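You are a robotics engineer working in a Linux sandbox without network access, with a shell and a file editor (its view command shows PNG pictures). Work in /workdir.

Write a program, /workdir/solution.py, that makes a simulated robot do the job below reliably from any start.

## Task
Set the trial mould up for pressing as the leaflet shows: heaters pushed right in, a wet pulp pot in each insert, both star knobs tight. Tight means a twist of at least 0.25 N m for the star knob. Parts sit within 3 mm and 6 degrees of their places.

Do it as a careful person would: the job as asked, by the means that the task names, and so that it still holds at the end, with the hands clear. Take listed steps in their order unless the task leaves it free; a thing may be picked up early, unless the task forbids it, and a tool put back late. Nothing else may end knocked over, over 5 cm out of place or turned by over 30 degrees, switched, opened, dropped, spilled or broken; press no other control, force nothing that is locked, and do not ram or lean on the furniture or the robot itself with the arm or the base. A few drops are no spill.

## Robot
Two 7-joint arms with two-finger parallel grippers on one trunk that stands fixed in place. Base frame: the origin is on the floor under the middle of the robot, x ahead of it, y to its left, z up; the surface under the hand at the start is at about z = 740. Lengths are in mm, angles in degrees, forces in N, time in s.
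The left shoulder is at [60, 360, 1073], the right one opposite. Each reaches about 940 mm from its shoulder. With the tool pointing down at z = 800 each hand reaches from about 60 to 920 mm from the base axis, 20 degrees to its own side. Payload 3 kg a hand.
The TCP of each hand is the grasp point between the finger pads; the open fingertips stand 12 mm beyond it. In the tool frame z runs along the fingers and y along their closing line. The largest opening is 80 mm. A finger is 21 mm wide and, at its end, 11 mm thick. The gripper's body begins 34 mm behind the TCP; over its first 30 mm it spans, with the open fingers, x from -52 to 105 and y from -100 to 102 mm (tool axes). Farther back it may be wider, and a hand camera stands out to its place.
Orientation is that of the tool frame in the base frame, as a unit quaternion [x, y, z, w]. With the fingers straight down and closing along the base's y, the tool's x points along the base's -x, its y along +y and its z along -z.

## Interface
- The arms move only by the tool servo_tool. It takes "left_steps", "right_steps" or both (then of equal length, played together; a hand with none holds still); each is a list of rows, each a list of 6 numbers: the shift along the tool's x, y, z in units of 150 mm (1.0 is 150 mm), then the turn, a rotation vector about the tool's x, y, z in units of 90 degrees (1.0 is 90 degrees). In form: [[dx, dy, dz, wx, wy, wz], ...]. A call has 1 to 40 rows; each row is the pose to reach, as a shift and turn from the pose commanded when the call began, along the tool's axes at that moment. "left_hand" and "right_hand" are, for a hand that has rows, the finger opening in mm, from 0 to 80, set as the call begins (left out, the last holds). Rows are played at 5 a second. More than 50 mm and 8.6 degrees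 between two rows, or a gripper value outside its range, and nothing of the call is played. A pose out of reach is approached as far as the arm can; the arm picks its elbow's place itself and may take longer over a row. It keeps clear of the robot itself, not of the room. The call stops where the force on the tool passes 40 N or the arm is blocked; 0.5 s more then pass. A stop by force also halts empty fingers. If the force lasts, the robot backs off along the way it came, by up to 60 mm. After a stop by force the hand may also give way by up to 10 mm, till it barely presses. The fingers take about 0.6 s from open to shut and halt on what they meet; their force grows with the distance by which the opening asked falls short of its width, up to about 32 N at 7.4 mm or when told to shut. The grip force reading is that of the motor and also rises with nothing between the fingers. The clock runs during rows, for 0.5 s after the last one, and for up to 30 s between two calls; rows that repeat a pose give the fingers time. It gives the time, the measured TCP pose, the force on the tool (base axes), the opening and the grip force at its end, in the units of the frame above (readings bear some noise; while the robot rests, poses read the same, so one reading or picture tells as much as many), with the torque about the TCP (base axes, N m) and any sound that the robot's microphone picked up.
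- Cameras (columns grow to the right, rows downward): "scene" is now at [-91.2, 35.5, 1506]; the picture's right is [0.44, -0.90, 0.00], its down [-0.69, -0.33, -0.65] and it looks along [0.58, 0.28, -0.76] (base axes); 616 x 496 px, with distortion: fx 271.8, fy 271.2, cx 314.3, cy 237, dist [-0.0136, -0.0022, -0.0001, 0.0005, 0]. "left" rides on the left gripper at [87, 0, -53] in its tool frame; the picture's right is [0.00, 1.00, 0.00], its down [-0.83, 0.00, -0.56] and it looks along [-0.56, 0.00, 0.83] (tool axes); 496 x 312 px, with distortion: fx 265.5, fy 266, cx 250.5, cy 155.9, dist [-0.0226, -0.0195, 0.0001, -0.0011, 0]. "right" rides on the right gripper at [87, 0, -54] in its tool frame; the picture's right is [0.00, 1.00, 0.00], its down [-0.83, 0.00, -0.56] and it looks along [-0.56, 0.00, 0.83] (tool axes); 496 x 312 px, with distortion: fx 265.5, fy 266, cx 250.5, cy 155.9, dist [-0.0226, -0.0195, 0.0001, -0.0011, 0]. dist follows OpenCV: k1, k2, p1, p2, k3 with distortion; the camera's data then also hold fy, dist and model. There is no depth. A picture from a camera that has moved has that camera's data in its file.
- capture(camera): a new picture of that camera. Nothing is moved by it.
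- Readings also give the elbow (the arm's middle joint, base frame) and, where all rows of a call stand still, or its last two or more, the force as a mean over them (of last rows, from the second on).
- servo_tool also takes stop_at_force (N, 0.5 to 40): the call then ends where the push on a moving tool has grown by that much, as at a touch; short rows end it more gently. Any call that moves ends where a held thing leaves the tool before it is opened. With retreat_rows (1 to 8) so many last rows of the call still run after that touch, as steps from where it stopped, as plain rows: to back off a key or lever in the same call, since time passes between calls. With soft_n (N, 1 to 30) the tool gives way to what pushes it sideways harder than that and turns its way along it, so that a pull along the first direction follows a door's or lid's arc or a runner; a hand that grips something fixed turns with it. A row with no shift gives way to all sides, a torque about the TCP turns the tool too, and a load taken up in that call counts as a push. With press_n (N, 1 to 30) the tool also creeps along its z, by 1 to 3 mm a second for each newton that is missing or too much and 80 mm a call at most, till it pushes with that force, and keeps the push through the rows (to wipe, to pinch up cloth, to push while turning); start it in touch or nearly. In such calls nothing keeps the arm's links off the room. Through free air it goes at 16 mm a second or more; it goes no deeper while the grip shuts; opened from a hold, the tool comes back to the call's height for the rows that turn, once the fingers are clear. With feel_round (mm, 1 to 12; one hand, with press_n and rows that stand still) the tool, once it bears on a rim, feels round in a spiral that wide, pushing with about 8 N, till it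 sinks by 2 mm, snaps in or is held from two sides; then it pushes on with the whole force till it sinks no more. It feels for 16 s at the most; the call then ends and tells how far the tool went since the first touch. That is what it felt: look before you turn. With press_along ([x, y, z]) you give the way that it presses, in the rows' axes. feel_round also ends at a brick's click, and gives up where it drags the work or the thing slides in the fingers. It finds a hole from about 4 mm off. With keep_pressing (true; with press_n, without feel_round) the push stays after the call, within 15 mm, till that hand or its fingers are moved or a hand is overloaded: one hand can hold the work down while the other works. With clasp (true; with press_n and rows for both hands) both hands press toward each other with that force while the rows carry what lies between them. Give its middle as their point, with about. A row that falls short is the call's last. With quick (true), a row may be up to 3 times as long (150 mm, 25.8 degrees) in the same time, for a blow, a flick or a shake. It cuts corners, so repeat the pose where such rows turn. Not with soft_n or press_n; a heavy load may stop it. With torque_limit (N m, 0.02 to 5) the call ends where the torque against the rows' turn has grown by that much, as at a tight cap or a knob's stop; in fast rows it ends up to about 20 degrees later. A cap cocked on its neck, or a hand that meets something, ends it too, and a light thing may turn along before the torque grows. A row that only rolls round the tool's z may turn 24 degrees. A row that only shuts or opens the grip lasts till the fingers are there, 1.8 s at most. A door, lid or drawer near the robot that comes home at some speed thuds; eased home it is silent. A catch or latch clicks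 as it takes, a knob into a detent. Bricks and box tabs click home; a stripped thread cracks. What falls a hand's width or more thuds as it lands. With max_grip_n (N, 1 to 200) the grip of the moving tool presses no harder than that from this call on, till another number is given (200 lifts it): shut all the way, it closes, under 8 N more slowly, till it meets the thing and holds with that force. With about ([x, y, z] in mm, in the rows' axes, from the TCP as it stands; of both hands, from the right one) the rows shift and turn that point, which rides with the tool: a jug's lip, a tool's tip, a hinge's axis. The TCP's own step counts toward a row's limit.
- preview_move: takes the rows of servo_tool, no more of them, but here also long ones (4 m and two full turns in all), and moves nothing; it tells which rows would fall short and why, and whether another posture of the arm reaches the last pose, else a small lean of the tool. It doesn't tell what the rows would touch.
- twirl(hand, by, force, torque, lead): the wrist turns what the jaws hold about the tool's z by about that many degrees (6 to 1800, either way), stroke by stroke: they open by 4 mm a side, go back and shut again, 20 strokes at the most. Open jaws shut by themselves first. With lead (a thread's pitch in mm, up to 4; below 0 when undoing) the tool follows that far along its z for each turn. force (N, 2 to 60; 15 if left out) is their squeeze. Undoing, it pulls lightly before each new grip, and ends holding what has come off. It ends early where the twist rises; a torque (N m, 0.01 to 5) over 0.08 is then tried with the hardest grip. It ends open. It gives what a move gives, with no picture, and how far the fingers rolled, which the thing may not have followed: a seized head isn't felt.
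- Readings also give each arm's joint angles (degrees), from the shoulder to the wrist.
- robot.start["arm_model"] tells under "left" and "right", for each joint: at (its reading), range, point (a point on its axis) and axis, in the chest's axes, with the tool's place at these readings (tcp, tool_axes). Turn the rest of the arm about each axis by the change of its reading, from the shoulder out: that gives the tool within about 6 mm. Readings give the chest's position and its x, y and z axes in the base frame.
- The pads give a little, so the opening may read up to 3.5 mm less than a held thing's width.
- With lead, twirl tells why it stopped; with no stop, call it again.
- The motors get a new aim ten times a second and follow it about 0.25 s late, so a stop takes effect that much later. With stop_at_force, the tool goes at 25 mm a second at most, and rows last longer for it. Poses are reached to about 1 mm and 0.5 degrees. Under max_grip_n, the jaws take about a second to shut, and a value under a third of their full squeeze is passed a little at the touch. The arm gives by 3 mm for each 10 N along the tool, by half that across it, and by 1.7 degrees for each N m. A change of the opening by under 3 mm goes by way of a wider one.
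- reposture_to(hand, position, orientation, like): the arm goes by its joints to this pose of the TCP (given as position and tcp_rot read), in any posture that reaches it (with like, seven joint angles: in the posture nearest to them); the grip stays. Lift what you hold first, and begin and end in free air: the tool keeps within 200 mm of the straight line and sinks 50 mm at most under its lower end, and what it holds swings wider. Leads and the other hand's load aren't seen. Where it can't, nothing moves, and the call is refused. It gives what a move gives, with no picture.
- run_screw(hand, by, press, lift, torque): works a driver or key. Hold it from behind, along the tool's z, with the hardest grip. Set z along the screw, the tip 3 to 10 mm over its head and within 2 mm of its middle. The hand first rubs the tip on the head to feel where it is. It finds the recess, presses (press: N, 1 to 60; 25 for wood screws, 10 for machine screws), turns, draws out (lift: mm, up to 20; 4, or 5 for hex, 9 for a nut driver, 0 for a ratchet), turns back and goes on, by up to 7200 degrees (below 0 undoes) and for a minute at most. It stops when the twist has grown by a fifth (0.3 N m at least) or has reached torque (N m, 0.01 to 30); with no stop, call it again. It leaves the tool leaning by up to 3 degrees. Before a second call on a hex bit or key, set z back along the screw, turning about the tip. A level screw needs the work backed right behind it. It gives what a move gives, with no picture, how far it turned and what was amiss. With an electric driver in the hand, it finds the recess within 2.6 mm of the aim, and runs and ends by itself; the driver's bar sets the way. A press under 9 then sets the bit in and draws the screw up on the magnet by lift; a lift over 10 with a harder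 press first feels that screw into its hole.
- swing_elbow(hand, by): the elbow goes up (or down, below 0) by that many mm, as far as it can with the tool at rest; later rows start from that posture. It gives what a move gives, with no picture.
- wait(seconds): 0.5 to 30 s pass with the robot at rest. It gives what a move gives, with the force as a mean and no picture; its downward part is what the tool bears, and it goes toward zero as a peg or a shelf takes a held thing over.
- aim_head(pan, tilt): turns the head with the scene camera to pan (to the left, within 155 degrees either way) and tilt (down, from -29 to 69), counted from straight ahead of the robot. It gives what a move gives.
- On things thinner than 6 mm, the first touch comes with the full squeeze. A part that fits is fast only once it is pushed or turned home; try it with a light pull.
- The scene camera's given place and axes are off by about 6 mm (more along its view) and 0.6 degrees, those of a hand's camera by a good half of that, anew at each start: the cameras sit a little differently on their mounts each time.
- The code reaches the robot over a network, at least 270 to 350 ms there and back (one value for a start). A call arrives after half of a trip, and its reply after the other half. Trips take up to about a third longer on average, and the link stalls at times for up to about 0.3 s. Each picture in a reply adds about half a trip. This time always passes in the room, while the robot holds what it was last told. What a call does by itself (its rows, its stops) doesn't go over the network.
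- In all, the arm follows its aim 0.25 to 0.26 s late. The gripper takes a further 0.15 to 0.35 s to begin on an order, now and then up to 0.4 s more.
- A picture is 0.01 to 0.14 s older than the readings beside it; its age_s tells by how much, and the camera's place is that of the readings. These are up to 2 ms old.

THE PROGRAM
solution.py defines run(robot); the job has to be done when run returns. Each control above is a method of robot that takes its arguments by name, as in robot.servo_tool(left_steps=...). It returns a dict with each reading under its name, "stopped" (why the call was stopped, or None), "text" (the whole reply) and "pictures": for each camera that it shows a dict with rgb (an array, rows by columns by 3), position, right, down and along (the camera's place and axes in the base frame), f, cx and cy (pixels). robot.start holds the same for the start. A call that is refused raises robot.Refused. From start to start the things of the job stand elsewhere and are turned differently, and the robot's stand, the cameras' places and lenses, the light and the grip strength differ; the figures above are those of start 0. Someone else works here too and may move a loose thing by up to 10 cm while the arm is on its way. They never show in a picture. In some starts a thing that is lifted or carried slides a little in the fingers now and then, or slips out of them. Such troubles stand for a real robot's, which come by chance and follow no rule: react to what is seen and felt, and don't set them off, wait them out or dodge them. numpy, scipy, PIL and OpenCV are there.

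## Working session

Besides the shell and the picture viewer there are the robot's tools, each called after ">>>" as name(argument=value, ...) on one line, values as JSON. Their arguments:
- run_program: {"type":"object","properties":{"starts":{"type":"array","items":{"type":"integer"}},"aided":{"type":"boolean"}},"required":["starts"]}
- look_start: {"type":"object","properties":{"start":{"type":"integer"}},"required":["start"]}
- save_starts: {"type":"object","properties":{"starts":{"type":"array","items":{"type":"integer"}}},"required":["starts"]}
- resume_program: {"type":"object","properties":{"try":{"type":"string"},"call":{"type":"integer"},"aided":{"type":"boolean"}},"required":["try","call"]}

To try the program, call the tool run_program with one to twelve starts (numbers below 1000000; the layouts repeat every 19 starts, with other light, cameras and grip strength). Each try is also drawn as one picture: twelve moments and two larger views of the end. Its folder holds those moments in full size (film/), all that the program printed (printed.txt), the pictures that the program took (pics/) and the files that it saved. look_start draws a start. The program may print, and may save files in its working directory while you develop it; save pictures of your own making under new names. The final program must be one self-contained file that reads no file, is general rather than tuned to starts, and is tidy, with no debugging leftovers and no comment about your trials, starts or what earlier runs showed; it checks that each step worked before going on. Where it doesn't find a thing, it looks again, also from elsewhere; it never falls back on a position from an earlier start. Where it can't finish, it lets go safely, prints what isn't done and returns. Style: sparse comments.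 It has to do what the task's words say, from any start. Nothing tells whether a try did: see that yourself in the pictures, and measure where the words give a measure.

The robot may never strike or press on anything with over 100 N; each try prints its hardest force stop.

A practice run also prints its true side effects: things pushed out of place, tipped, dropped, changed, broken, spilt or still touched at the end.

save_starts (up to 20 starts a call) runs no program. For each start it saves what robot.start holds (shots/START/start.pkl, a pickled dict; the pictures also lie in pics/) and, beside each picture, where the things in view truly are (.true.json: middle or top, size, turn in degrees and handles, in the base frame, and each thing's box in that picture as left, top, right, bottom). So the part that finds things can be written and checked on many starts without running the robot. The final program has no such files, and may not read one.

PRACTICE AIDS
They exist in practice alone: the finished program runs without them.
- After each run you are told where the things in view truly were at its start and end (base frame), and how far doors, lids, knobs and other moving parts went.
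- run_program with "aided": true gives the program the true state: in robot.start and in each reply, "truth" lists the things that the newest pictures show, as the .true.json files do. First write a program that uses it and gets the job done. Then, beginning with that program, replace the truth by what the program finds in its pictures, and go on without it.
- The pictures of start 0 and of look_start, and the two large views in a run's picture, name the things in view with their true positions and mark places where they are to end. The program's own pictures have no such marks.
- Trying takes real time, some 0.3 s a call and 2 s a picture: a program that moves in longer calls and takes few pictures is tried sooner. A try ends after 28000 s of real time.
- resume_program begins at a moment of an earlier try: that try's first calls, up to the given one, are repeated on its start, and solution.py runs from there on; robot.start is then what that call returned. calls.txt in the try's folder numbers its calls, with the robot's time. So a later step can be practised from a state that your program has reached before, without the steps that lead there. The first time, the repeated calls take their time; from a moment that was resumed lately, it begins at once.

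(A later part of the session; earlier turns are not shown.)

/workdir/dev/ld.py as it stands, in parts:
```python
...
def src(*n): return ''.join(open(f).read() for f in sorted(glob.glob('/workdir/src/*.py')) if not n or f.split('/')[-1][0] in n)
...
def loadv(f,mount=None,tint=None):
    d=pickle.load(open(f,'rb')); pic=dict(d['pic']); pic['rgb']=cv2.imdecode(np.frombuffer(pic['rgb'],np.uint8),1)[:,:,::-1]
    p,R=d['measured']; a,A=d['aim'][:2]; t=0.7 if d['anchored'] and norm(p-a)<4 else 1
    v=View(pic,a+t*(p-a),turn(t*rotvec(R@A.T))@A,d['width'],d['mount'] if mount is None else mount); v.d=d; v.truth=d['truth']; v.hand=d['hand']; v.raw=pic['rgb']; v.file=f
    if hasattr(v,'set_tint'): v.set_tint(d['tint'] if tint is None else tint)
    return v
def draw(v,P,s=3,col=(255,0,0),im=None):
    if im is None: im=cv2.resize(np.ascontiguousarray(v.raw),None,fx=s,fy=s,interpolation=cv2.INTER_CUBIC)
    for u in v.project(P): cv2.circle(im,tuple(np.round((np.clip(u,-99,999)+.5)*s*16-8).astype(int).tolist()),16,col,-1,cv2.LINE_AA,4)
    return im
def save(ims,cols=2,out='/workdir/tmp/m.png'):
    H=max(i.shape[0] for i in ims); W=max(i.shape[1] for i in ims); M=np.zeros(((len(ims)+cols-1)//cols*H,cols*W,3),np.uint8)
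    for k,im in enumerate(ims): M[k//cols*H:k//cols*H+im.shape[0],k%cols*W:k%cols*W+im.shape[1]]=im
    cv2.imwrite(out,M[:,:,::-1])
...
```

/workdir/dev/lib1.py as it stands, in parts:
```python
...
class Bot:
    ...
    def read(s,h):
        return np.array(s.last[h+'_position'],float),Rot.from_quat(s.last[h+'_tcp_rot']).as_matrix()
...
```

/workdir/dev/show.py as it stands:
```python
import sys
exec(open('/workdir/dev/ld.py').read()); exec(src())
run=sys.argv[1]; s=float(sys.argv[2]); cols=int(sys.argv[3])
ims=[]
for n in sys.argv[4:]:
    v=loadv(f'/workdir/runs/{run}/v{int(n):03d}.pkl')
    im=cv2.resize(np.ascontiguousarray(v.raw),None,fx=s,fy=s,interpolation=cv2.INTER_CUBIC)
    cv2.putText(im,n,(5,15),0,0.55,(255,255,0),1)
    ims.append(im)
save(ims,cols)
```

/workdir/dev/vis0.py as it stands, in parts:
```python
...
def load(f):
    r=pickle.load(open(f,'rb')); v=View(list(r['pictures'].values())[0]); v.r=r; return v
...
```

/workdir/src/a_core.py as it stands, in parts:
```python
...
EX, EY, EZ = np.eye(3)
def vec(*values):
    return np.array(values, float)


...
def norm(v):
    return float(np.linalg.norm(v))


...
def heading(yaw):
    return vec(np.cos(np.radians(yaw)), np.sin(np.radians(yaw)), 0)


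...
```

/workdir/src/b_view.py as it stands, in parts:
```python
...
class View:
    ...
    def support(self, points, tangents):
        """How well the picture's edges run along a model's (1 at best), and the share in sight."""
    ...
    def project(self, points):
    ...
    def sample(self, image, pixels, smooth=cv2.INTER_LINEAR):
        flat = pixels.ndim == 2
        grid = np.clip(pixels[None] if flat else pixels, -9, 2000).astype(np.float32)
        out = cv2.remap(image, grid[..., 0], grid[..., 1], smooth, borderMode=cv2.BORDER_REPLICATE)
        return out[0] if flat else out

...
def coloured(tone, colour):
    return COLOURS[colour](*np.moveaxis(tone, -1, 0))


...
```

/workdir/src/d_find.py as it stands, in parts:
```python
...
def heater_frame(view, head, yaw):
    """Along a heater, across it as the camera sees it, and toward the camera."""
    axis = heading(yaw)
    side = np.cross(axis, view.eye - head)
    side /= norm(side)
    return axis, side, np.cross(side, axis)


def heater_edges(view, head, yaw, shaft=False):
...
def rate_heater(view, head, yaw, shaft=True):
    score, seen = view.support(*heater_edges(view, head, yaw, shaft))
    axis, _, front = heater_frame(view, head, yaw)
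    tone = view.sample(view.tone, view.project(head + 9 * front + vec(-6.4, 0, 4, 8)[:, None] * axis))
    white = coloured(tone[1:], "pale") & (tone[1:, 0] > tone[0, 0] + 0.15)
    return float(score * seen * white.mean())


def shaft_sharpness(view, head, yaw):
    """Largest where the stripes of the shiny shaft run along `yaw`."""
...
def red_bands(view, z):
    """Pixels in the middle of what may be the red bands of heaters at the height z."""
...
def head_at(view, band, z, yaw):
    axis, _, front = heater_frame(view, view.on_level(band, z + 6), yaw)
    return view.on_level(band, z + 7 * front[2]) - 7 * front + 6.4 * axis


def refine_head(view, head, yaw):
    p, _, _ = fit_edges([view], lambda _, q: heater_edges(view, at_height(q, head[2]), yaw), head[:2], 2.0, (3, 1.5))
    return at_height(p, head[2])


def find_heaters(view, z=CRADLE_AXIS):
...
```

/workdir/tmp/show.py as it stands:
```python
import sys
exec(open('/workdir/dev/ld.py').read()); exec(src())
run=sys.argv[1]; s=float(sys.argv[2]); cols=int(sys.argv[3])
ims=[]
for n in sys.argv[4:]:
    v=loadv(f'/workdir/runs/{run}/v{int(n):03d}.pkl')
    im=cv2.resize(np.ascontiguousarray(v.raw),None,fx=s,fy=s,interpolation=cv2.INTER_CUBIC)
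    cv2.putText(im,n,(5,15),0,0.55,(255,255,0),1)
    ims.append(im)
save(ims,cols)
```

View /workdir/tmp/m.png

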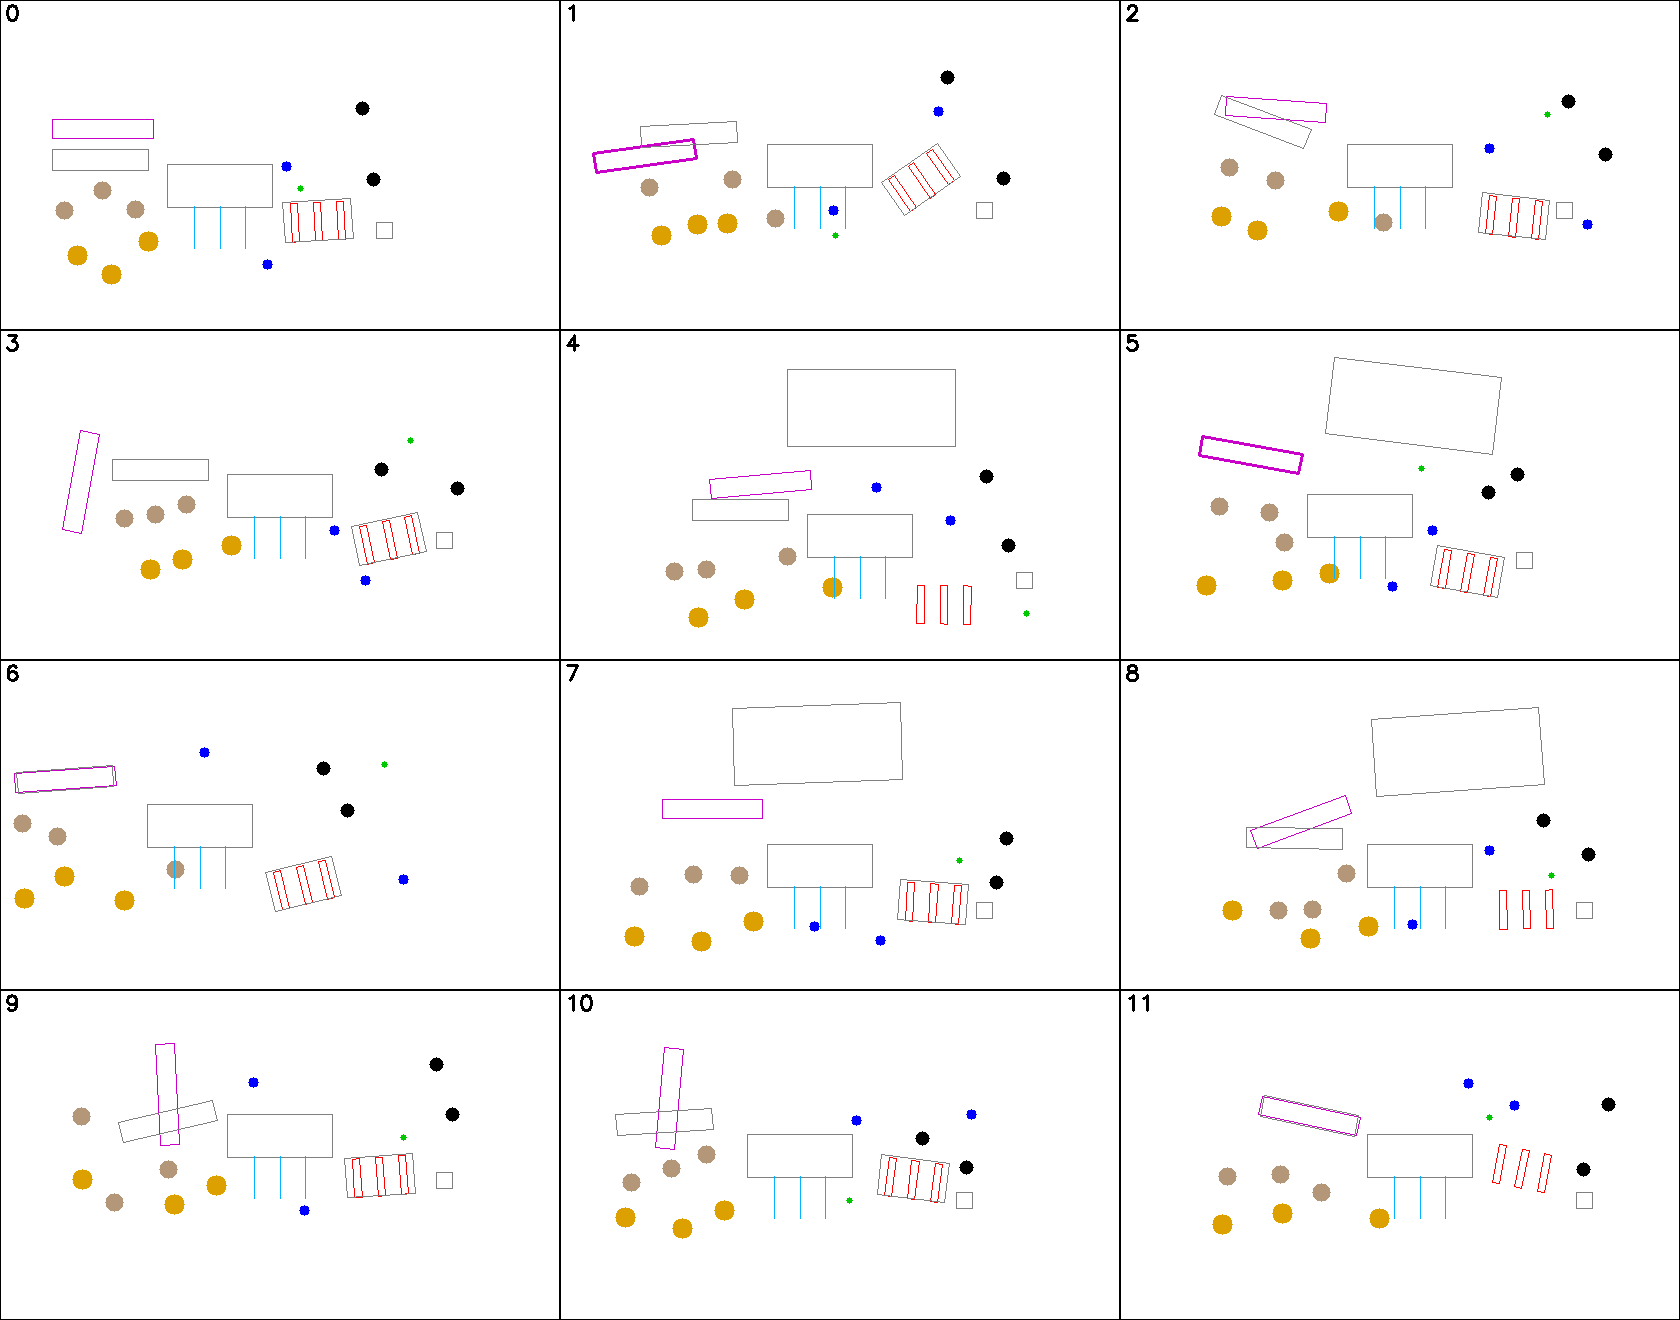

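View /workdir/tmp/m2.png

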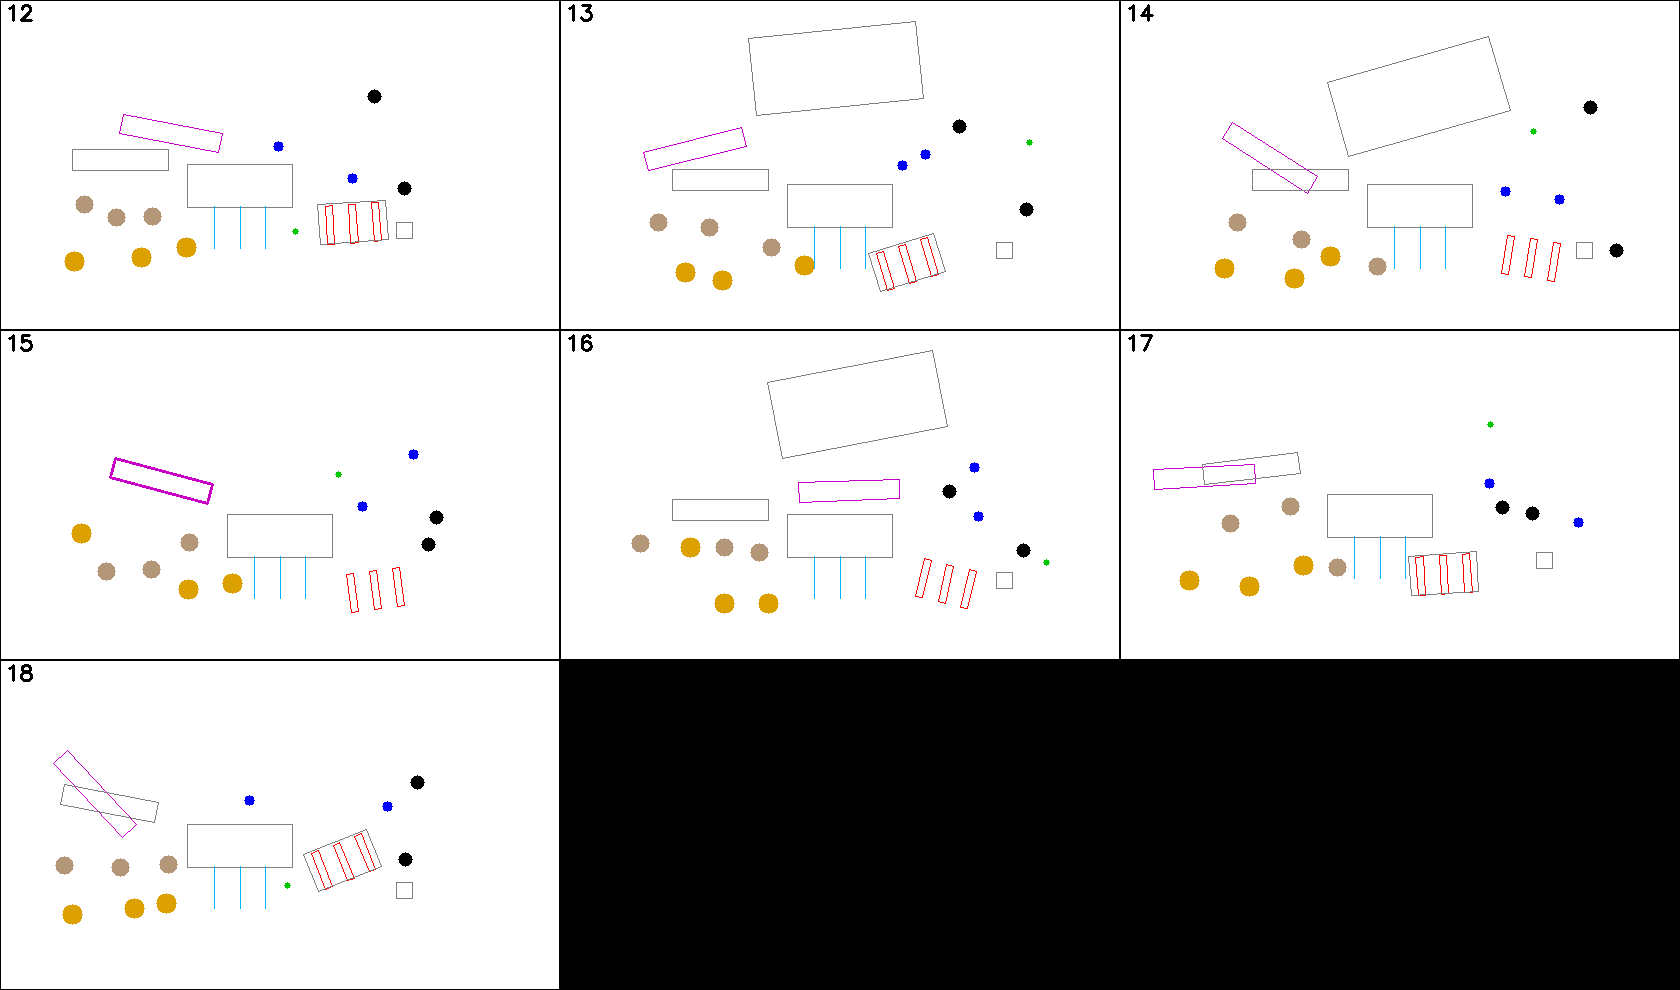

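```bash
cd /workdir; python3 dev/show.py 023_start32 1.6 2 8 10 13 15; python3 - <<'E'
import pickle
A=pickle.load(open('/workdir/tmp/layouts.pkl','rb'))
for s in (13,17,1):
    print(s,[(t['name'][-6:],t['centre'],t['yaw'],t['tilt']) for t in A[s] if t['name'][-6:] in('heater','cradle','d base',' plate','e rest')])
E
```

```text
13 [('heater', [343.0, 37.0, 764.0], -73.0, 90), ('heater', [360.0, -18.0, 764.0], -73.0, 90), ('heater', [377.0, -74.0, 764.0], -73.0, 90), (' plate', [647.0, 513.0, 760.0], -76.0, 0), ('e rest', [570.0, 450.0, 758.0], -90.0, 0), ('d base', [505.0, 150.0, 794.0], -90.0, 0), ('cradle', [363.0, -17.0, 752.0], -73.0, 0)]
17 [('heater', [404.0, 98.0, 764.0], -86.0, 90), ('heater', [408.0, 40.0, 764.0], -86.0, 90), ('heater', [412.0, -18.0, 764.0], -86.0, 90), (' plate', [653.0, 639.0, 766.0], 93.0, 5), ('d base', [555.0, 200.0, 794.0], -90.0, 0), ('e rest', [673.0, 522.0, 758.0], -83.0, 0), ('cradle', [411.0, 41.0, 752.0], -86.0, 0)]
1 [('heater', [536.0, -7.0, 764.0], -55.0, 90), ('heater', [569.0, -55.0, 764.0], -55.0, 90), ('heater', [603.0, -102.0, 764.0], -55.0, 90), (' plate', [630.0, 637.0, 758.0], -82.0, 65), ('d base', [605.0, 200.0, 794.0], -90.0, 0), ('e rest', [683.0, 527.0, 758.0], -87.0, 0), ('cradle', [571.0, -52.0, 752.0], -55.0, 0)]
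```

View /workdir/tmp/m.png

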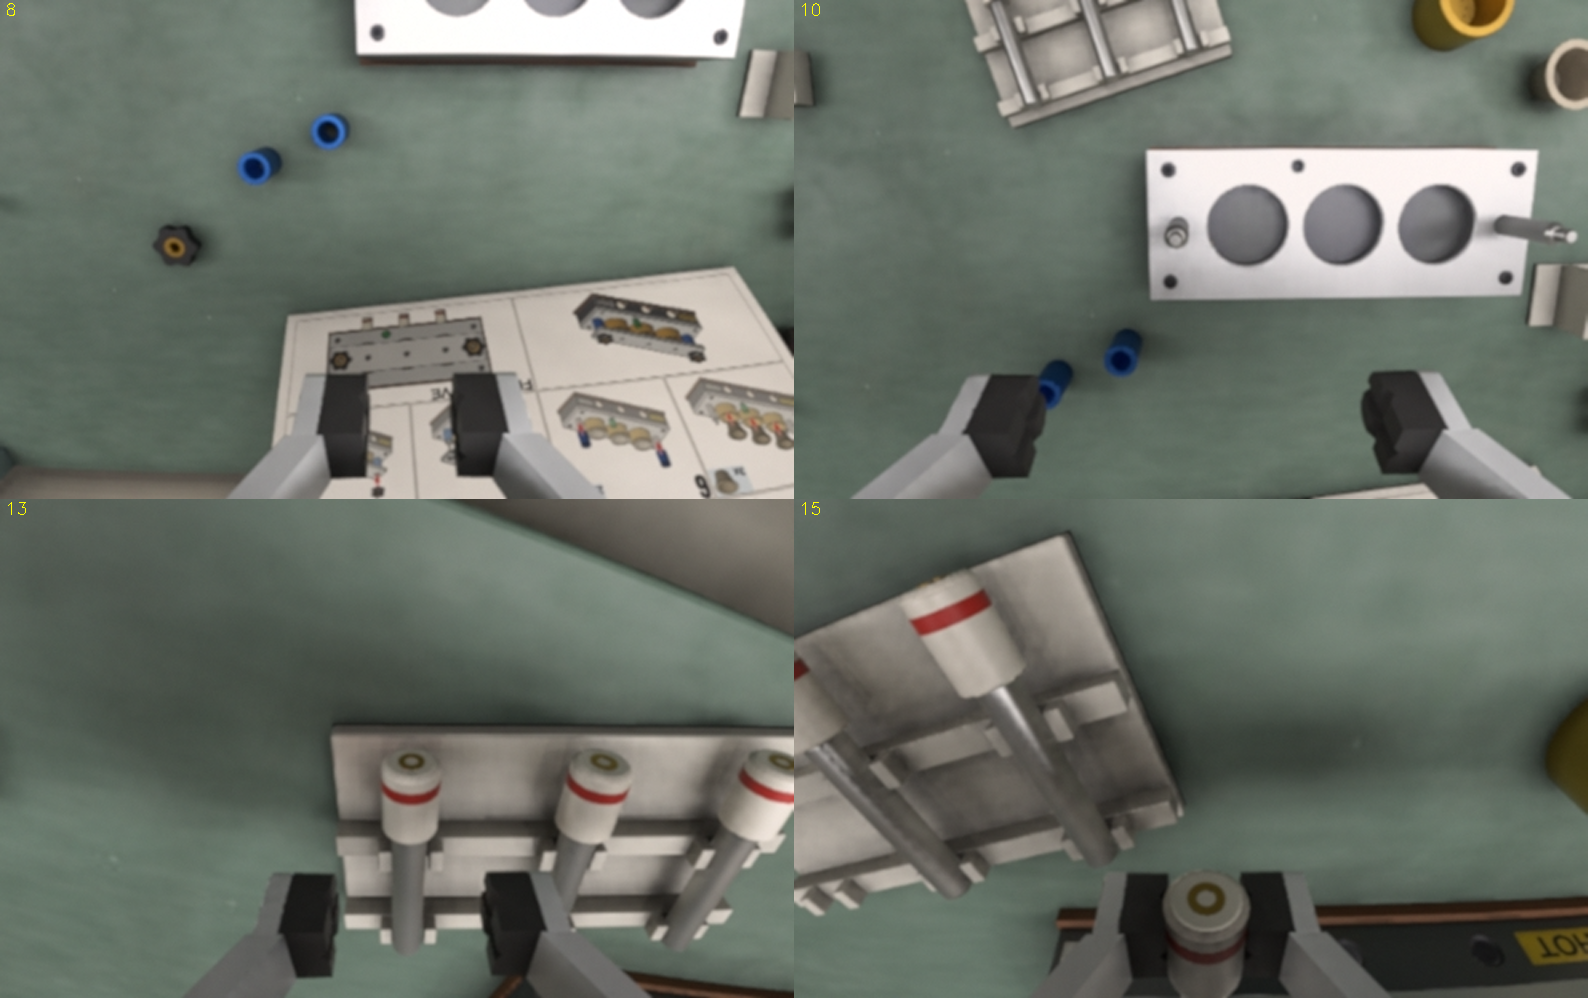

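```bash
cd /workdir; for s in 33 35; do grep -B8 "^SETBACK" runs/023_start$s/log.txt | sed -e 's/play<//;s/move<//;s/  */ /g' | cut -c1-250; done; cat > tmp/s2.py <<'E'
import sys
exec(open('/workdir/dev/ld.py').read()); exec(src())
ims=[]
for a in sys.argv[3:]:
    r,n=a.split(':'); v=loadv(glob.glob(f'/workdir/runs/{r.split("_")[0]}_start{r.split("_")[1]}/v{int(n):03d}.pkl')[0])
    s=float(sys.argv[1]); im=cv2.resize(np.ascontiguousarray(v.raw),None,fx=s,fy=s,interpolation=cv2.INTER_CUBIC)
    cv2.putText(im,a,(5,15),0,0.55,(255,255,0),1); ims.append(im)
save(ims,int(sys.argv[2]))
E
cp tmp/s2.py dev/show.py; grep -B12 "^SETBACK" runs/023_start37/log.txt | grep " P v"
```

```text
grasp left punch plate [626.12 475.65 780.98] -122.5205572832697 0.0 82.0735321552674
 M 543.2 r travel<park aim [ 400. -500. 980.] 0 0 d [ 0.4 -1.1 -0.4] r [-0.2 0.1 -0.1] F [0.7, -0.4, -0.5] T [-0.02, 0.01, -0.02] w 80.0 0.0 
 M 544.3 r travel<park aim [ 400. -500. 980.] 0 0 d [ 0.5 -0.8 -0.4] r [-0.2 0.1 -0.1] F [-0.6, 0.6, -0.7] T [0.01, 0.03, -0.03] w 80.0 0.0 
 M 550.8 l travel<pick aim [626.1 475.6 844.5] -123 0 d [-1.9 1.5 1.2] r [0. 0. 0.4] F [0.2, -0.3, 0.0] T [-0.01, -0.01, 0.0] w 68.2 0.0 
 P v063 plate [626.0, 475.0, 763.0] y-123 t2
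sight punch plate [625.9 474.86 780.14] [-0.23 -0.79 -0.85] 0.9270833333333334 57.366894467346 2.6588072100143925 0.0299311860098167
 M 552.8 l pick<fetch aim [625.9 474.9 836.5] -123 0 d [-1.1 2.6 1.9] r [ 0.1 -0.1 0. ] F [-0.4, -0.5, 0.9] T [-0.03, 0.0, 0.03] w 68.2 0.0 
 M 556.2 l touch<pick<fetch aim [625.9 474.9 773.6] -123 0 d [-1.8 2.6 14.9] r [0.1 0.1 0. ] F [1.0, 0.0, 0.5] T [0.01, 0.0, 0.0] w 68.2 0.1 ['stopped in row 12 (left hand): the force on the tool changed by as much as was asked; the commanded pose no
SETBACK the fingers met something over the punch plate
misplaced sleeve [array([ 0.05, -0.34, 0. ])]
STEP 12 punch plate (0.0, 0.0, 838.0)
grasp right punch plate [617.44 126.6 779.18] 91.64834368959441 0.0 0.0
 M 488.1 r travel<pick aim [617.4 126.6 842.7] 92 0 d [-1.3 0.5 0.6] r [-0.1 0.1 -0.2] F [0.1, -0.7, 0.6] T [0.01, 0.02, -0.02] w 67.8 0.0 
 P v061 plate [618.0, 127.0, 760.0] y-88 t0
sight punch plate [617.13 127.52 777.26] [-0.31 0.92 -1.93] 0.9166666666666666 -88.51174288026115 0.4088757101326871 -0.0890621084105494
 M 490.0 r pick<fetch aim [617.1 127.5 834.7] 91 0 d [-1.2 0.3 0.8] r [-0.1 0.1 -0. ] F [-0.4, -0.5, 0.4] T [0.0, -0.03, 0.0] w 67.8 0.0 
 M 492.9 r touch<pick<fetch aim [617.1 127.5 770.8] 91 0 d [ 0.6 0.7 21.7] r [-0. 0.2 0.2] F [0.2, -0.3, -0.1] T [0.06, 0.04, -0.01] w 67.8 0.0 ['stopped in row 11 (right hand): the force on the tool changed by as much as was asked; the commanded pos
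SETBACK the fingers met something over the punch plate
  P v023 heater [517.0, -10.0, 764.0] y-68 t90 cradle [520.0, -8.0, 752.0] y-68 t0
  P v024 heater [517.0, -10.0, 764.0] y-68 t90 cradle [520.0, -8.0, 752.0] y-68 t0
  P v053
  P v054 heater [750.0, 436.0, 748.0] y-91 t88
  P v066 sensor [407.0, 53.0, 759.0] y-162 t0
  P v067
  P v079 sensor [407.0, 53.0, 759.0] y-162 t0
  P v080
```

```bash
cd /workdir; python3 dev/show.py 1.6 2 023_33:63 023_35:61 023_36:19 023_36:42 023_37:38 023_37:40; grep -n "P v0\(3[6-9]\|4[01]\)\|^sight\|^grasp" runs/023_start37/log.txt | cut -c1-200 | sed -n 5,20p
```

```text
71:grasp right heater [460.5   33.18 764.  ] 21.80000000000001 0.0 7.460095233393146
74:sight heater [462.6   30.68 764.  ] [ 2.11 -2.49  0.  ] 0.6543651550895233 21.600000000000016 0.0 0.0
95:grasp left heater [483.43 -21.6  764.  ] 22.400000000000034 0.0 20.126464407611195
101:sight heater [484.85 -23.95 764.  ] [ 1.42 -2.35  0.  ] 0.6934475541975077 22.000000000000014 0.0 0.0
134:  P v036 sensor [407.0, 53.0, 759.0] y-162 t0
141:  P v037
144:grasp left heater [481.07 -25.14 764.  ] 20.400000000000034 0.0 20.122508645741775
146:  P v038 heater [514.0, -11.0, 765.0] y-66 t101 cradle [520.0, -8.0, 752.0] y-68 t0
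147:sight heater [476.08 -27.47 764.  ] [-4.99 -2.33  0.  ] 0.6411313057791583 22.800000000000015 0.0 0.0
151:  P v039 heater [514.0, -11.0, 765.0] y-65 t100
153:  P v040 heater [453.0, 313.0, 810.0] y-88 t100
200:  P v041
232:grasp left heater [709.48 431.67 764.  ] 2.1316282072803006e-14 0.0 14.446496892988664
235:sight heater [703.74 435.36 764.  ] [-5.74  3.7   0.  ] 0.7424813024540868 -0.3999999999999879 0.0 0.0
276:grasp left heater [711.85 454.98 764.  ] -3.3999999999999915 0.0 20.79114502424061
315:grasp left heater [712.5  440.84 764.  ] -5.399999999999984 0.0 20.224502079905207
```

View /workdir/tmp/m.png

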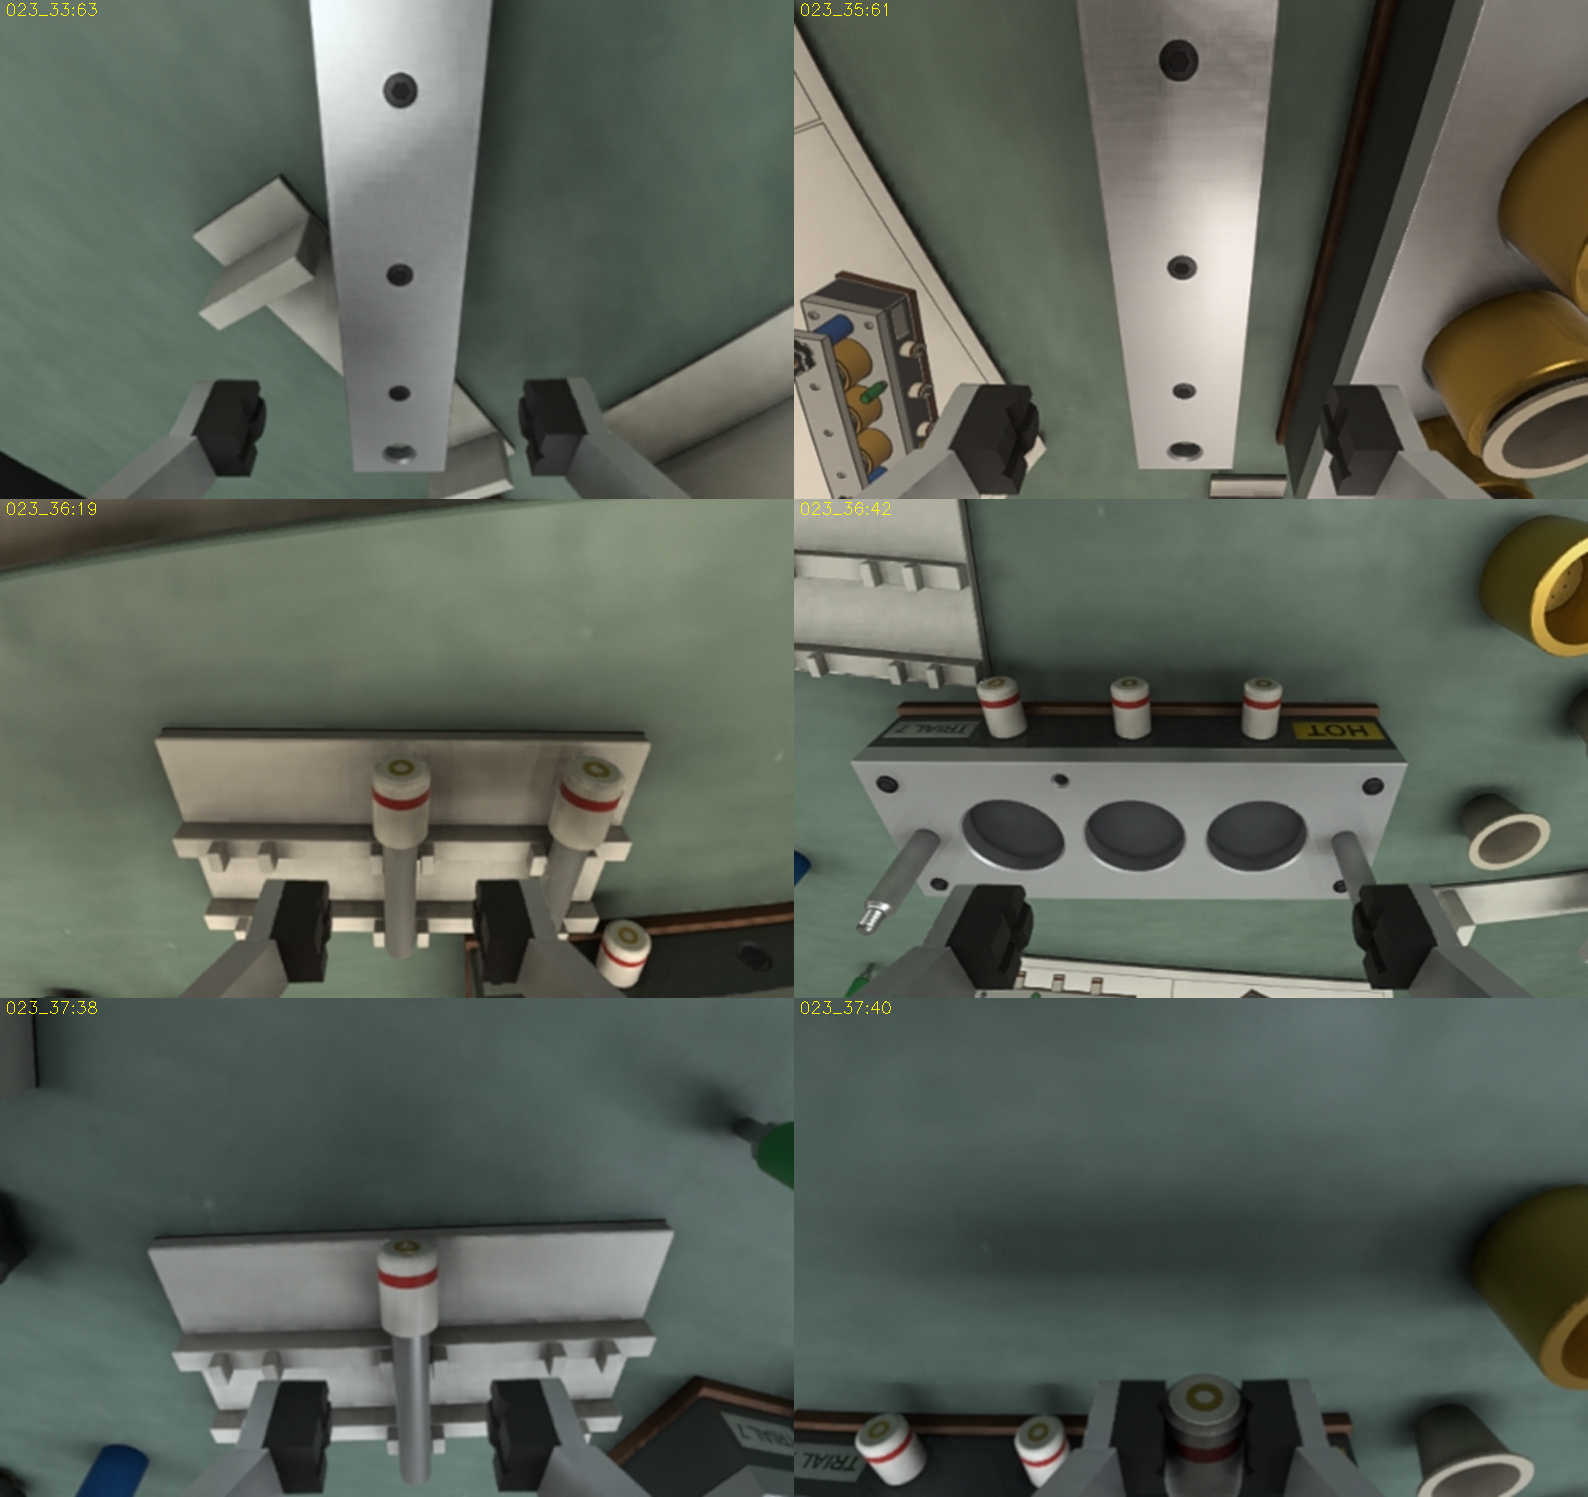

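```bash
cd /workdir; grep -H "passed its limit\|stops so far" runs/02[23]*/log.txt | sed -e 's/play<//;s/move<//;s/  */ /g;s/ r \[[^]]*\]//' | cut -c6-260; grep -B3 -A12 "grasp left punch\|grasp right punch" runs/023_start36/log.txt | sed -e 's/play<//;s/move<//;s/  */ /g' | cut -c1-200 | tail -12; grep twirl -A0 runs/023_start36/log.txt | head -2; grep "tighten" runs/023_start36/log.txt | sed -e 's/play<//;s/move<//;s/  */ /g' | cut -c1-330
```

```text
022_start21/log.txt: M 438.8 l touch<fit_upright<complete aim [606. 215.8 823.4] -90 0 d [1.2 0.6 8.5] F [-0.1, -0.5, 0.3] T [-0.02, -0.02, -0.02] w 47.1 6.9 ['stopped in row 9 (left hand): the force on the tool passed its limit at 40 N (the readings are 
023_start31/log.txt: M 453.1 l touch<fit_upright<complete aim [554.9 187.3 823.5] -90 0 d [0.5 0. 9. ] F [-0.2, 1.1, -1.0] T [0.0, 0.0, 0.05] w 46.8 9.3 ['stopped in row 10 (left hand): the force on the tool passed its limit at 40 N (the readings are from
023_start32/log.txt: M 70.2 r touch<set_down<recover aim [ 464. -104. 743.] 0 0 d [-1.7 -1.4 9.4] F [-0.6, 1.1, -0.8] T [0.06, 0.01, 0.01] w 17.0 32.3 ['stopped in row 7 (right hand): the force on the tool passed its limit at 40 N (the readings are from a
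023_start32/log.txt: M 243.4 l grip<pick<fetch aim [ 408.7 -151.7 764. ] -0 0 d [ 1.9 -1.4 5.3] F [0.3, 0.6, -0.5] T [0.01, 0.02, -0.03] w 0.2 24.4 ['stopped in row 2 (left hand): the force on the tool passed its limit at 40 N (the readings are from after
023_start36/log.txt: M 512.0 l touch<fit_upright<complete aim [554.7 136.2 822.5] -90 0 d [-0.5 -0.7 9.3] F [0.0, -0.3, 0.0] T [0.0, 0.0, 0.0] w 47.3 6.3 ['stopped in row 9 (left hand): the force on the tool passed its limit at 40 N (the readings are from
023_start37/log.txt: M 439.6 l travel<pick aim [711.9 455. 812. ] -3 0 d [-152.2 -114.3 47.6] F [-0.5, 0.3, 0.1] T [-0.02, 0.04, 0.01] w 36.4 0.0 ['stopped in row 9 (left hand): the force on the tool passed its limit at 40 N (the readings are from after t
023_start37/log.txt:SETBACK the left arm stopped: stopped in row 9 (left hand): the force on the tool passed its limit at 40 N (the readings are from after the stop); the commanded pose is now the measured one
023_start37/log.txt: M 500.1 l travel<pick aim [712.5 440.8 812. ] -5 0 d [-147. -100.1 48.2] F [0.9, 1.0, 0.1] T [0.02, 0.03, 0.02] w 35.9 0.0 ['stopped in row 9 (left hand): the force on the tool passed its limit at 40 N (the readings are from after the
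023_start37/log.txt:SETBACK the left arm stopped: stopped in row 9 (left hand): the force on the tool passed its limit at 40 N (the readings are from after the stop); the commanded pose is now the measured one
 M 679.7 l travel<pick aim [653.2 640. 847.4] -87 0 d [ 0.7 -1. -0.3] r [ 0.1 -0.1 0.2] F [0.6, -0.5, 0.0] T [-0.02, -0.02, 0.01] w 68.3 0.1 
 P v092 plate [653.0, 639.0, 766.0] y93 t5
sight punch plate [653.04 640.21 783.07] [-0.11 0.2 -0.83] 0.8333333333333334 -87.15881384858012 -5.293306030468686 0.7055580117816007
 M 681.6 l pick<fetch aim [653. 640.2 839.4] -87 0 d [-0.6 -1.2 0.8] r [ 0.1 -0.1 -0.1] F [0.0, -0.3, -0.2] T [-0.01, -0.01, 0.02] w 68.3 0.0 
 M 685.0 l touch<pick<fetch aim [653. 640.2 776.6] -87 0 d [ 0.2 -0.3 0. ] r [ 0.1 -0.1 -0.1] F [0.3, 0.1, -0.3] T [0.0, -0.02, -0.01] w 68.3 0.0 
 M 687.1 l grip<pick<fetch aim [653. 640.2 776.6] -87 0 d [ 0.1 -0.6 0. ] r [ 0.1 -0.1 0.1] F [-0.3, 0.2, 0.4] T [-0.01, -0.01, 0.03] w 47.8 21.6 
 P v093 plate [653.0, 639.0, 766.0] y93 t5
 M 694.9 l travel<present aim [555.5 200.5 900. ] -90 0 d [-0.7 2.5 -0.3] r [-0.3 0.2 0.1] F [0.2, 0.5, -4.3] T [0.01, -0.01, -0.01] w 47.8 21.5 
 P v094 heater [527.0, 200.0, 764.0] y-90 t90 insert [555.0, 200.0, 800.0] y-15 t0 lp pot [556.0, 199.0, 810.0] y-139 t0 plate [555.0, 201.0, 889.0] y90 t5 d base [555.0, 200.0, 794.0] y-90 t0
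held punch plate [ 0.43 -0.02 -6.48] [-2.48 0.31 0.15] 0.22272727272727272 0.4832417834113727 -3.6560337171624466 0.17846878997145388
 M 697.0 l fit_upright<complete aim [555.5 200.1 867.5] -90 0 d [-1.2 -0.3 -1.2] r [-0.3 0.2 0.1] F [-0.2, -0.5, -4.2] T [0.0, 0.03, -0.03] w 47.8 22.6 
 M 700.5 l touch<fit_upright<complete aim [555.5 200.1 824.5] -90 0 d [-0.5 0.4 7.6] r [ 0.2 -0.1 -0. ] F [0.7, 0.1, -2.8] T [-0.01, 0.0, 0.02] w 47.8 22.0 ['stopped in row 13 (left hand): the force o
 M 794.9 l tighten<fit_knob<complete aim [554.8 91.3 858.8] -90 0 d [ 0.5 -0.8 -3.3] r [-0.4 0.1 -0. ] F [0.5, 0.1, 0.3] T [0.02, 0.01, 0.02] w 56.5 0.1 ['fingers rolled: 900.0', 'strokes: 7']
 M 861.8 l tighten<fit_knob<complete aim [555.3 90.5 855.5] -90 0 d [-0.1 0.1 -3. ] r [ 0.2 -0.2 -0.6] F [-0.7, 0.5, 0.2] T [0.02, 0.02, 0.0] w 55.7 0.0 ['fingers rolled: 900.0', 'strokes: 7']
 M 916.0 l tighten<fit_knob<complete aim [555.2 90.6 852.5] -91 0 d [ 0.2 -1.4 2.6] r [-0.6 0.2 -5.8] F [-0.3, -0.4, -0.6] T [-0.02, -0.02, -0.01] w 55.4 0.1 ['fingers rolled: 546.0', 'strokes: 6', 'stopped: the twist at the wrist rose to the torque asked for']
 M 917.4 l rise<tighten aim [555.4 89.2 900. ] -96 1 d [ 0.3 1.5 -1.5] r [ 0. 0.1 -0. ] F [0.5, 0.0, -0.4] T [-0.03, 0.04, 0.02] w 55.4 0.0 
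 M 1012.5 l tighten<fit_knob<complete aim [555.7 310.9 857.3] -90 0 d [-0.8 -1.8 -2.9] r [ 0.1 -0.2 -0.3] F [0.3, 0.5, -0.5] T [0.04, -0.01, -0.01] w 55.8 0.1 ['fingers rolled: 900.0', 'strokes: 7']
 M 1079.2 l tighten<fit_knob<complete aim [554.9 309.1 854.4] -90 -0 d [-0.2 1.3 -3.1] r [-0.3 -0.6 -0.2] F [0.0, -0.6, 0.5] T [-0.02, 0.0, -0.02] w 56.6 0.2 ['fingers rolled: 900.0', 'strokes: 7']
 M 1120.1 l tighten<fit_knob<complete aim [554.7 310.4 851.3] -90 0 d [ 0.4 -1.9 2.5] r [ 0.3 -0.4 -0.8] F [-0.6, -0.6, 0.6] T [0.02, 0.02, 0.0] w 56.6 0.1 ['fingers rolled: 357.0', 'strokes: 5', 'stopped: the twist at the wrist rose to the torque asked for']
 M 1121.6 l rise<tighten aim [555.1 308.5 900. ] -91 -0 d [-0.9 -0.7 -1.4] r [-0.1 0.2 0.2] F [-0.8, 0.0, -0.1] T [-0.03, 0.0, 0.01] w 56.6 0.1 
```

```bash
cd /workdir; cat > tmp/h1.py <<'E'
exec(open('/workdir/dev/ld.py').read()); exec(src())
v=loadv('runs/023_start36/v019.pkl')
for band in red_bands(v,764):
    sc=max((rate_heater(v,head_at(v,band,764,a),a),a) for a in range(-180,180,5)); print(band,sc)
    yaw=-7;head=head_at(v,band,764,yaw); print(head,v.support(*heater_edges(v,head,yaw,True)))
    axis,_,front=heater_frame(v,head,yaw); print(v.sample(v.tone,v.project(head+9*front+vec(-6.4,0,4,8)[:,None]*axis)))
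v=loadv('runs/023_start36/v042.pkl')
for band in red_bands(v,764):
    h=head_at(v,band,764,0); print(band,h,refine_head(v,h,0))
m=coloured(v.tone,'red'); save([cv2.resize(np.dstack([m*255]*3).astype(np.uint8)//2+v.raw//2,None,fx=2,fy=2)],1)
E
python3 tmp/h1.py
```

```text
[366.98884758 188.94052045] (0.4020737855364316, -5)
[402.583068  108.3669681 764.       ] (np.float64(0.6533928052933519), np.float64(0.7407407407407407))
[[-1.3204625   1.1013595  -0.05046821]
 [-0.06356151  0.15314636 -0.00445457]
 [ 0.04589996  0.15856113 -0.00244001]
 [ 0.16678791  0.16003247  0.0130675 ]]
[250.01239669 188.78099174] (0.5572171985216402, -5)
[395.06343286  48.6875533  764.        ] (np.float64(0.6878071554306247), np.float64(1.0))
[[-1.2902973   1.1025193  -0.06061603]
 [-0.05145987  0.1593457   0.00399711]
 [ 0.05106474  0.15510702  0.00403836]
 [ 0.13281319  0.15046063  0.00682836]]
[208.88732394 127.62676056] [491.58689832 198.5556054  764.        ] [491.14178544 199.63473107 764.        ]
[301.85714286 129.58928571] [493.00489143 271.43218196 764.        ] [492.15181447 270.62077846 764.        ]
[259.07692308 132.74358974] [495.78893323 237.86679374 764.        ] [494.72027876 237.86786265 764.        ]
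[189.22222222 301.44444444] [750.07990557 148.4261879  764.        ] [749.44037219 148.90328108 764.        ]
```

```bash
cd /workdir; cat > tmp/h1.py <<'E'
exec(open('/workdir/dev/ld.py').read()); exec(src())
v=loadv('runs/023_start36/v019.pkl')
print(find_heaters(v))
for band in red_bands(v,764):
    z=764;view=v
    score, yaw = max((rate_heater(view, head_at(view, band, z, a), a), a) for a in range(-180, 180, 5))
    head = refine_head(view, head_at(view, band, z, yaw), yaw)
    L=[(round(shaft_sharpness(view, head, a),3), round(a,1)) for a in yaw + np.arange(-14, 14.1, 0.8)]
    print(head,[(float(a),float(b)) for a,b in L])
E
python3 tmp/h1.py; cat tmp/a1.py
```

```text
[]
[401.73764153 107.84418053 764.        ] [(0.0, -19.0), (0.0, -18.2), (0.0, -17.4), (0.0, -16.6), (0.0, -15.8), (0.0, -15.0), (0.0, -14.2), (0.0, -13.4), (0.0, -12.6), (0.0, -11.8), (0.0, -11.0), (0.0, -10.2), (0.0, -9.4), (0.0, -8.6), (0.0, -7.8), (0.0, -7.0), (0.0, -6.2), (0.0, -5.4), (0.0, -4.6), (0.0, -3.8), (0.0, -3.0), (0.0, -2.2), (0.0, -1.4), (0.0, -0.6), (0.0, 0.2), (0.0, 1.0), (0.0, 1.8), (0.068, 2.6), (0.058, 3.4), (0.049, 4.2), (0.041, 5.0), (0.033, 5.8), (0.03, 6.6), (0.028, 7.4), (0.031, 8.2), (0.054, 9.0)]
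[394.67511835  48.95849487 764.        ] [(0.013, -19.0), (0.015, -18.2), (0.015, -17.4), (0.015, -16.6), (0.015, -15.8), (0.015, -15.0), (0.015, -14.2), (0.015, -13.4), (0.014, -12.6), (0.014, -11.8), (0.014, -11.0), (0.013, -10.2), (0.016, -9.4), (0.018, -8.6), (0.017, -7.8), (0.015, -7.0), (0.013, -6.2), (0.012, -5.4), (0.016, -4.6), (0.015, -3.8), (0.016, -3.0), (0.016, -2.2), (0.017, -1.4), (0.016, -0.6), (0.014, 0.2), (0.013, 1.0), (0.014, 1.8), (0.017, 2.6), (0.018, 3.4), (0.018, 4.2), (0.018, 5.0), (0.018, 5.8), (0.019, 6.6), (0.019, 7.4), (0.016, 8.2), (0.014, 9.0)]
exec(open('dev/ld.py').read()); exec(src('a','b','c','d','e'))
np.set_printoptions(precision=1,suppress=True,linewidth=200)
def ev(v):
    out=[]
    for p in find_heaters(v):
        T=[t for t in v.truth if 'heater' in t['name']] if v.truth else []
        if not T: continue
        t=min(T,key=lambda t:norm(t['centre']-p.place-35*heading(p.yaw))); y=t['yaw']+90
        out.append((*(p.place-(vec(*t['centre'])-35*heading(y)))[:2],wrap(p.yaw-y),p.score))
    return out
for s in (19,21,22,27):
    for n in (13,26,39):
        v=loadv(f'runs/021_start{s}/v{n:03d}.pkl'); print(s,n,np.array(ev(v)).round(2).tolist())
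R=[]
for s in range(19,29):
    V,T=cached(f'020_start{s}')
    for v in V: v.set_tint(v.tint); v.truth=T; R+=ev(v)
R=np.array(R); print(len(R),R.mean(0),R.std(0),np.abs(R).max(0),R[:,3].min())
```

```bash
cd /workdir; cat > tmp/h2.py <<'E'
exec(open('/workdir/dev/ld.py').read()); exec(src())
np.set_printoptions(precision=2,suppress=True,linewidth=200)
# collect close views of heaters with truth
L=[]
for d in sorted(glob.glob('runs/02[123]_*')):
    for f in sorted(glob.glob(d+'/v*.pkl'))[12:]:
        v=pickle.load(open(f,'rb'))
        if v['load'] or not v['truth'] or not 795<v['aim'][0][2]<830 or abs(v['width']-36)>3: continue
        T=[t for t in v['truth'] if 'heater' in t['name'] and norm((t['centre']-v['aim'][0])[:2])<70]
        if T: L.append(f)
print(len(L)); pickle.dump(L,open('tmp/heater_close.pkl','wb'))
ims=[]
for f in L[::4][:12]:
    v=loadv(f); t=min((t for t in v.truth if 'heater' in t['name']),key=lambda t:norm(t['centre']-v.tcp)); y=t['yaw']+90; p=np.radians(t['tilt']-90)
    head=vec(*t['centre'])-35*(heading(y)*np.cos(p)+np.sin(p)*EZ)
    im=draw(v,heater_edges(v,head,y,True)[0],4); u=(v.project(head+20*heading(y))*4).astype(int)
    ims.append(cv2.getRectSubPix(im,(260,560),(float(u[0]),float(u[1]))))
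save(ims,6)
E
python3 tmp/h2.py
```

```text
72
```

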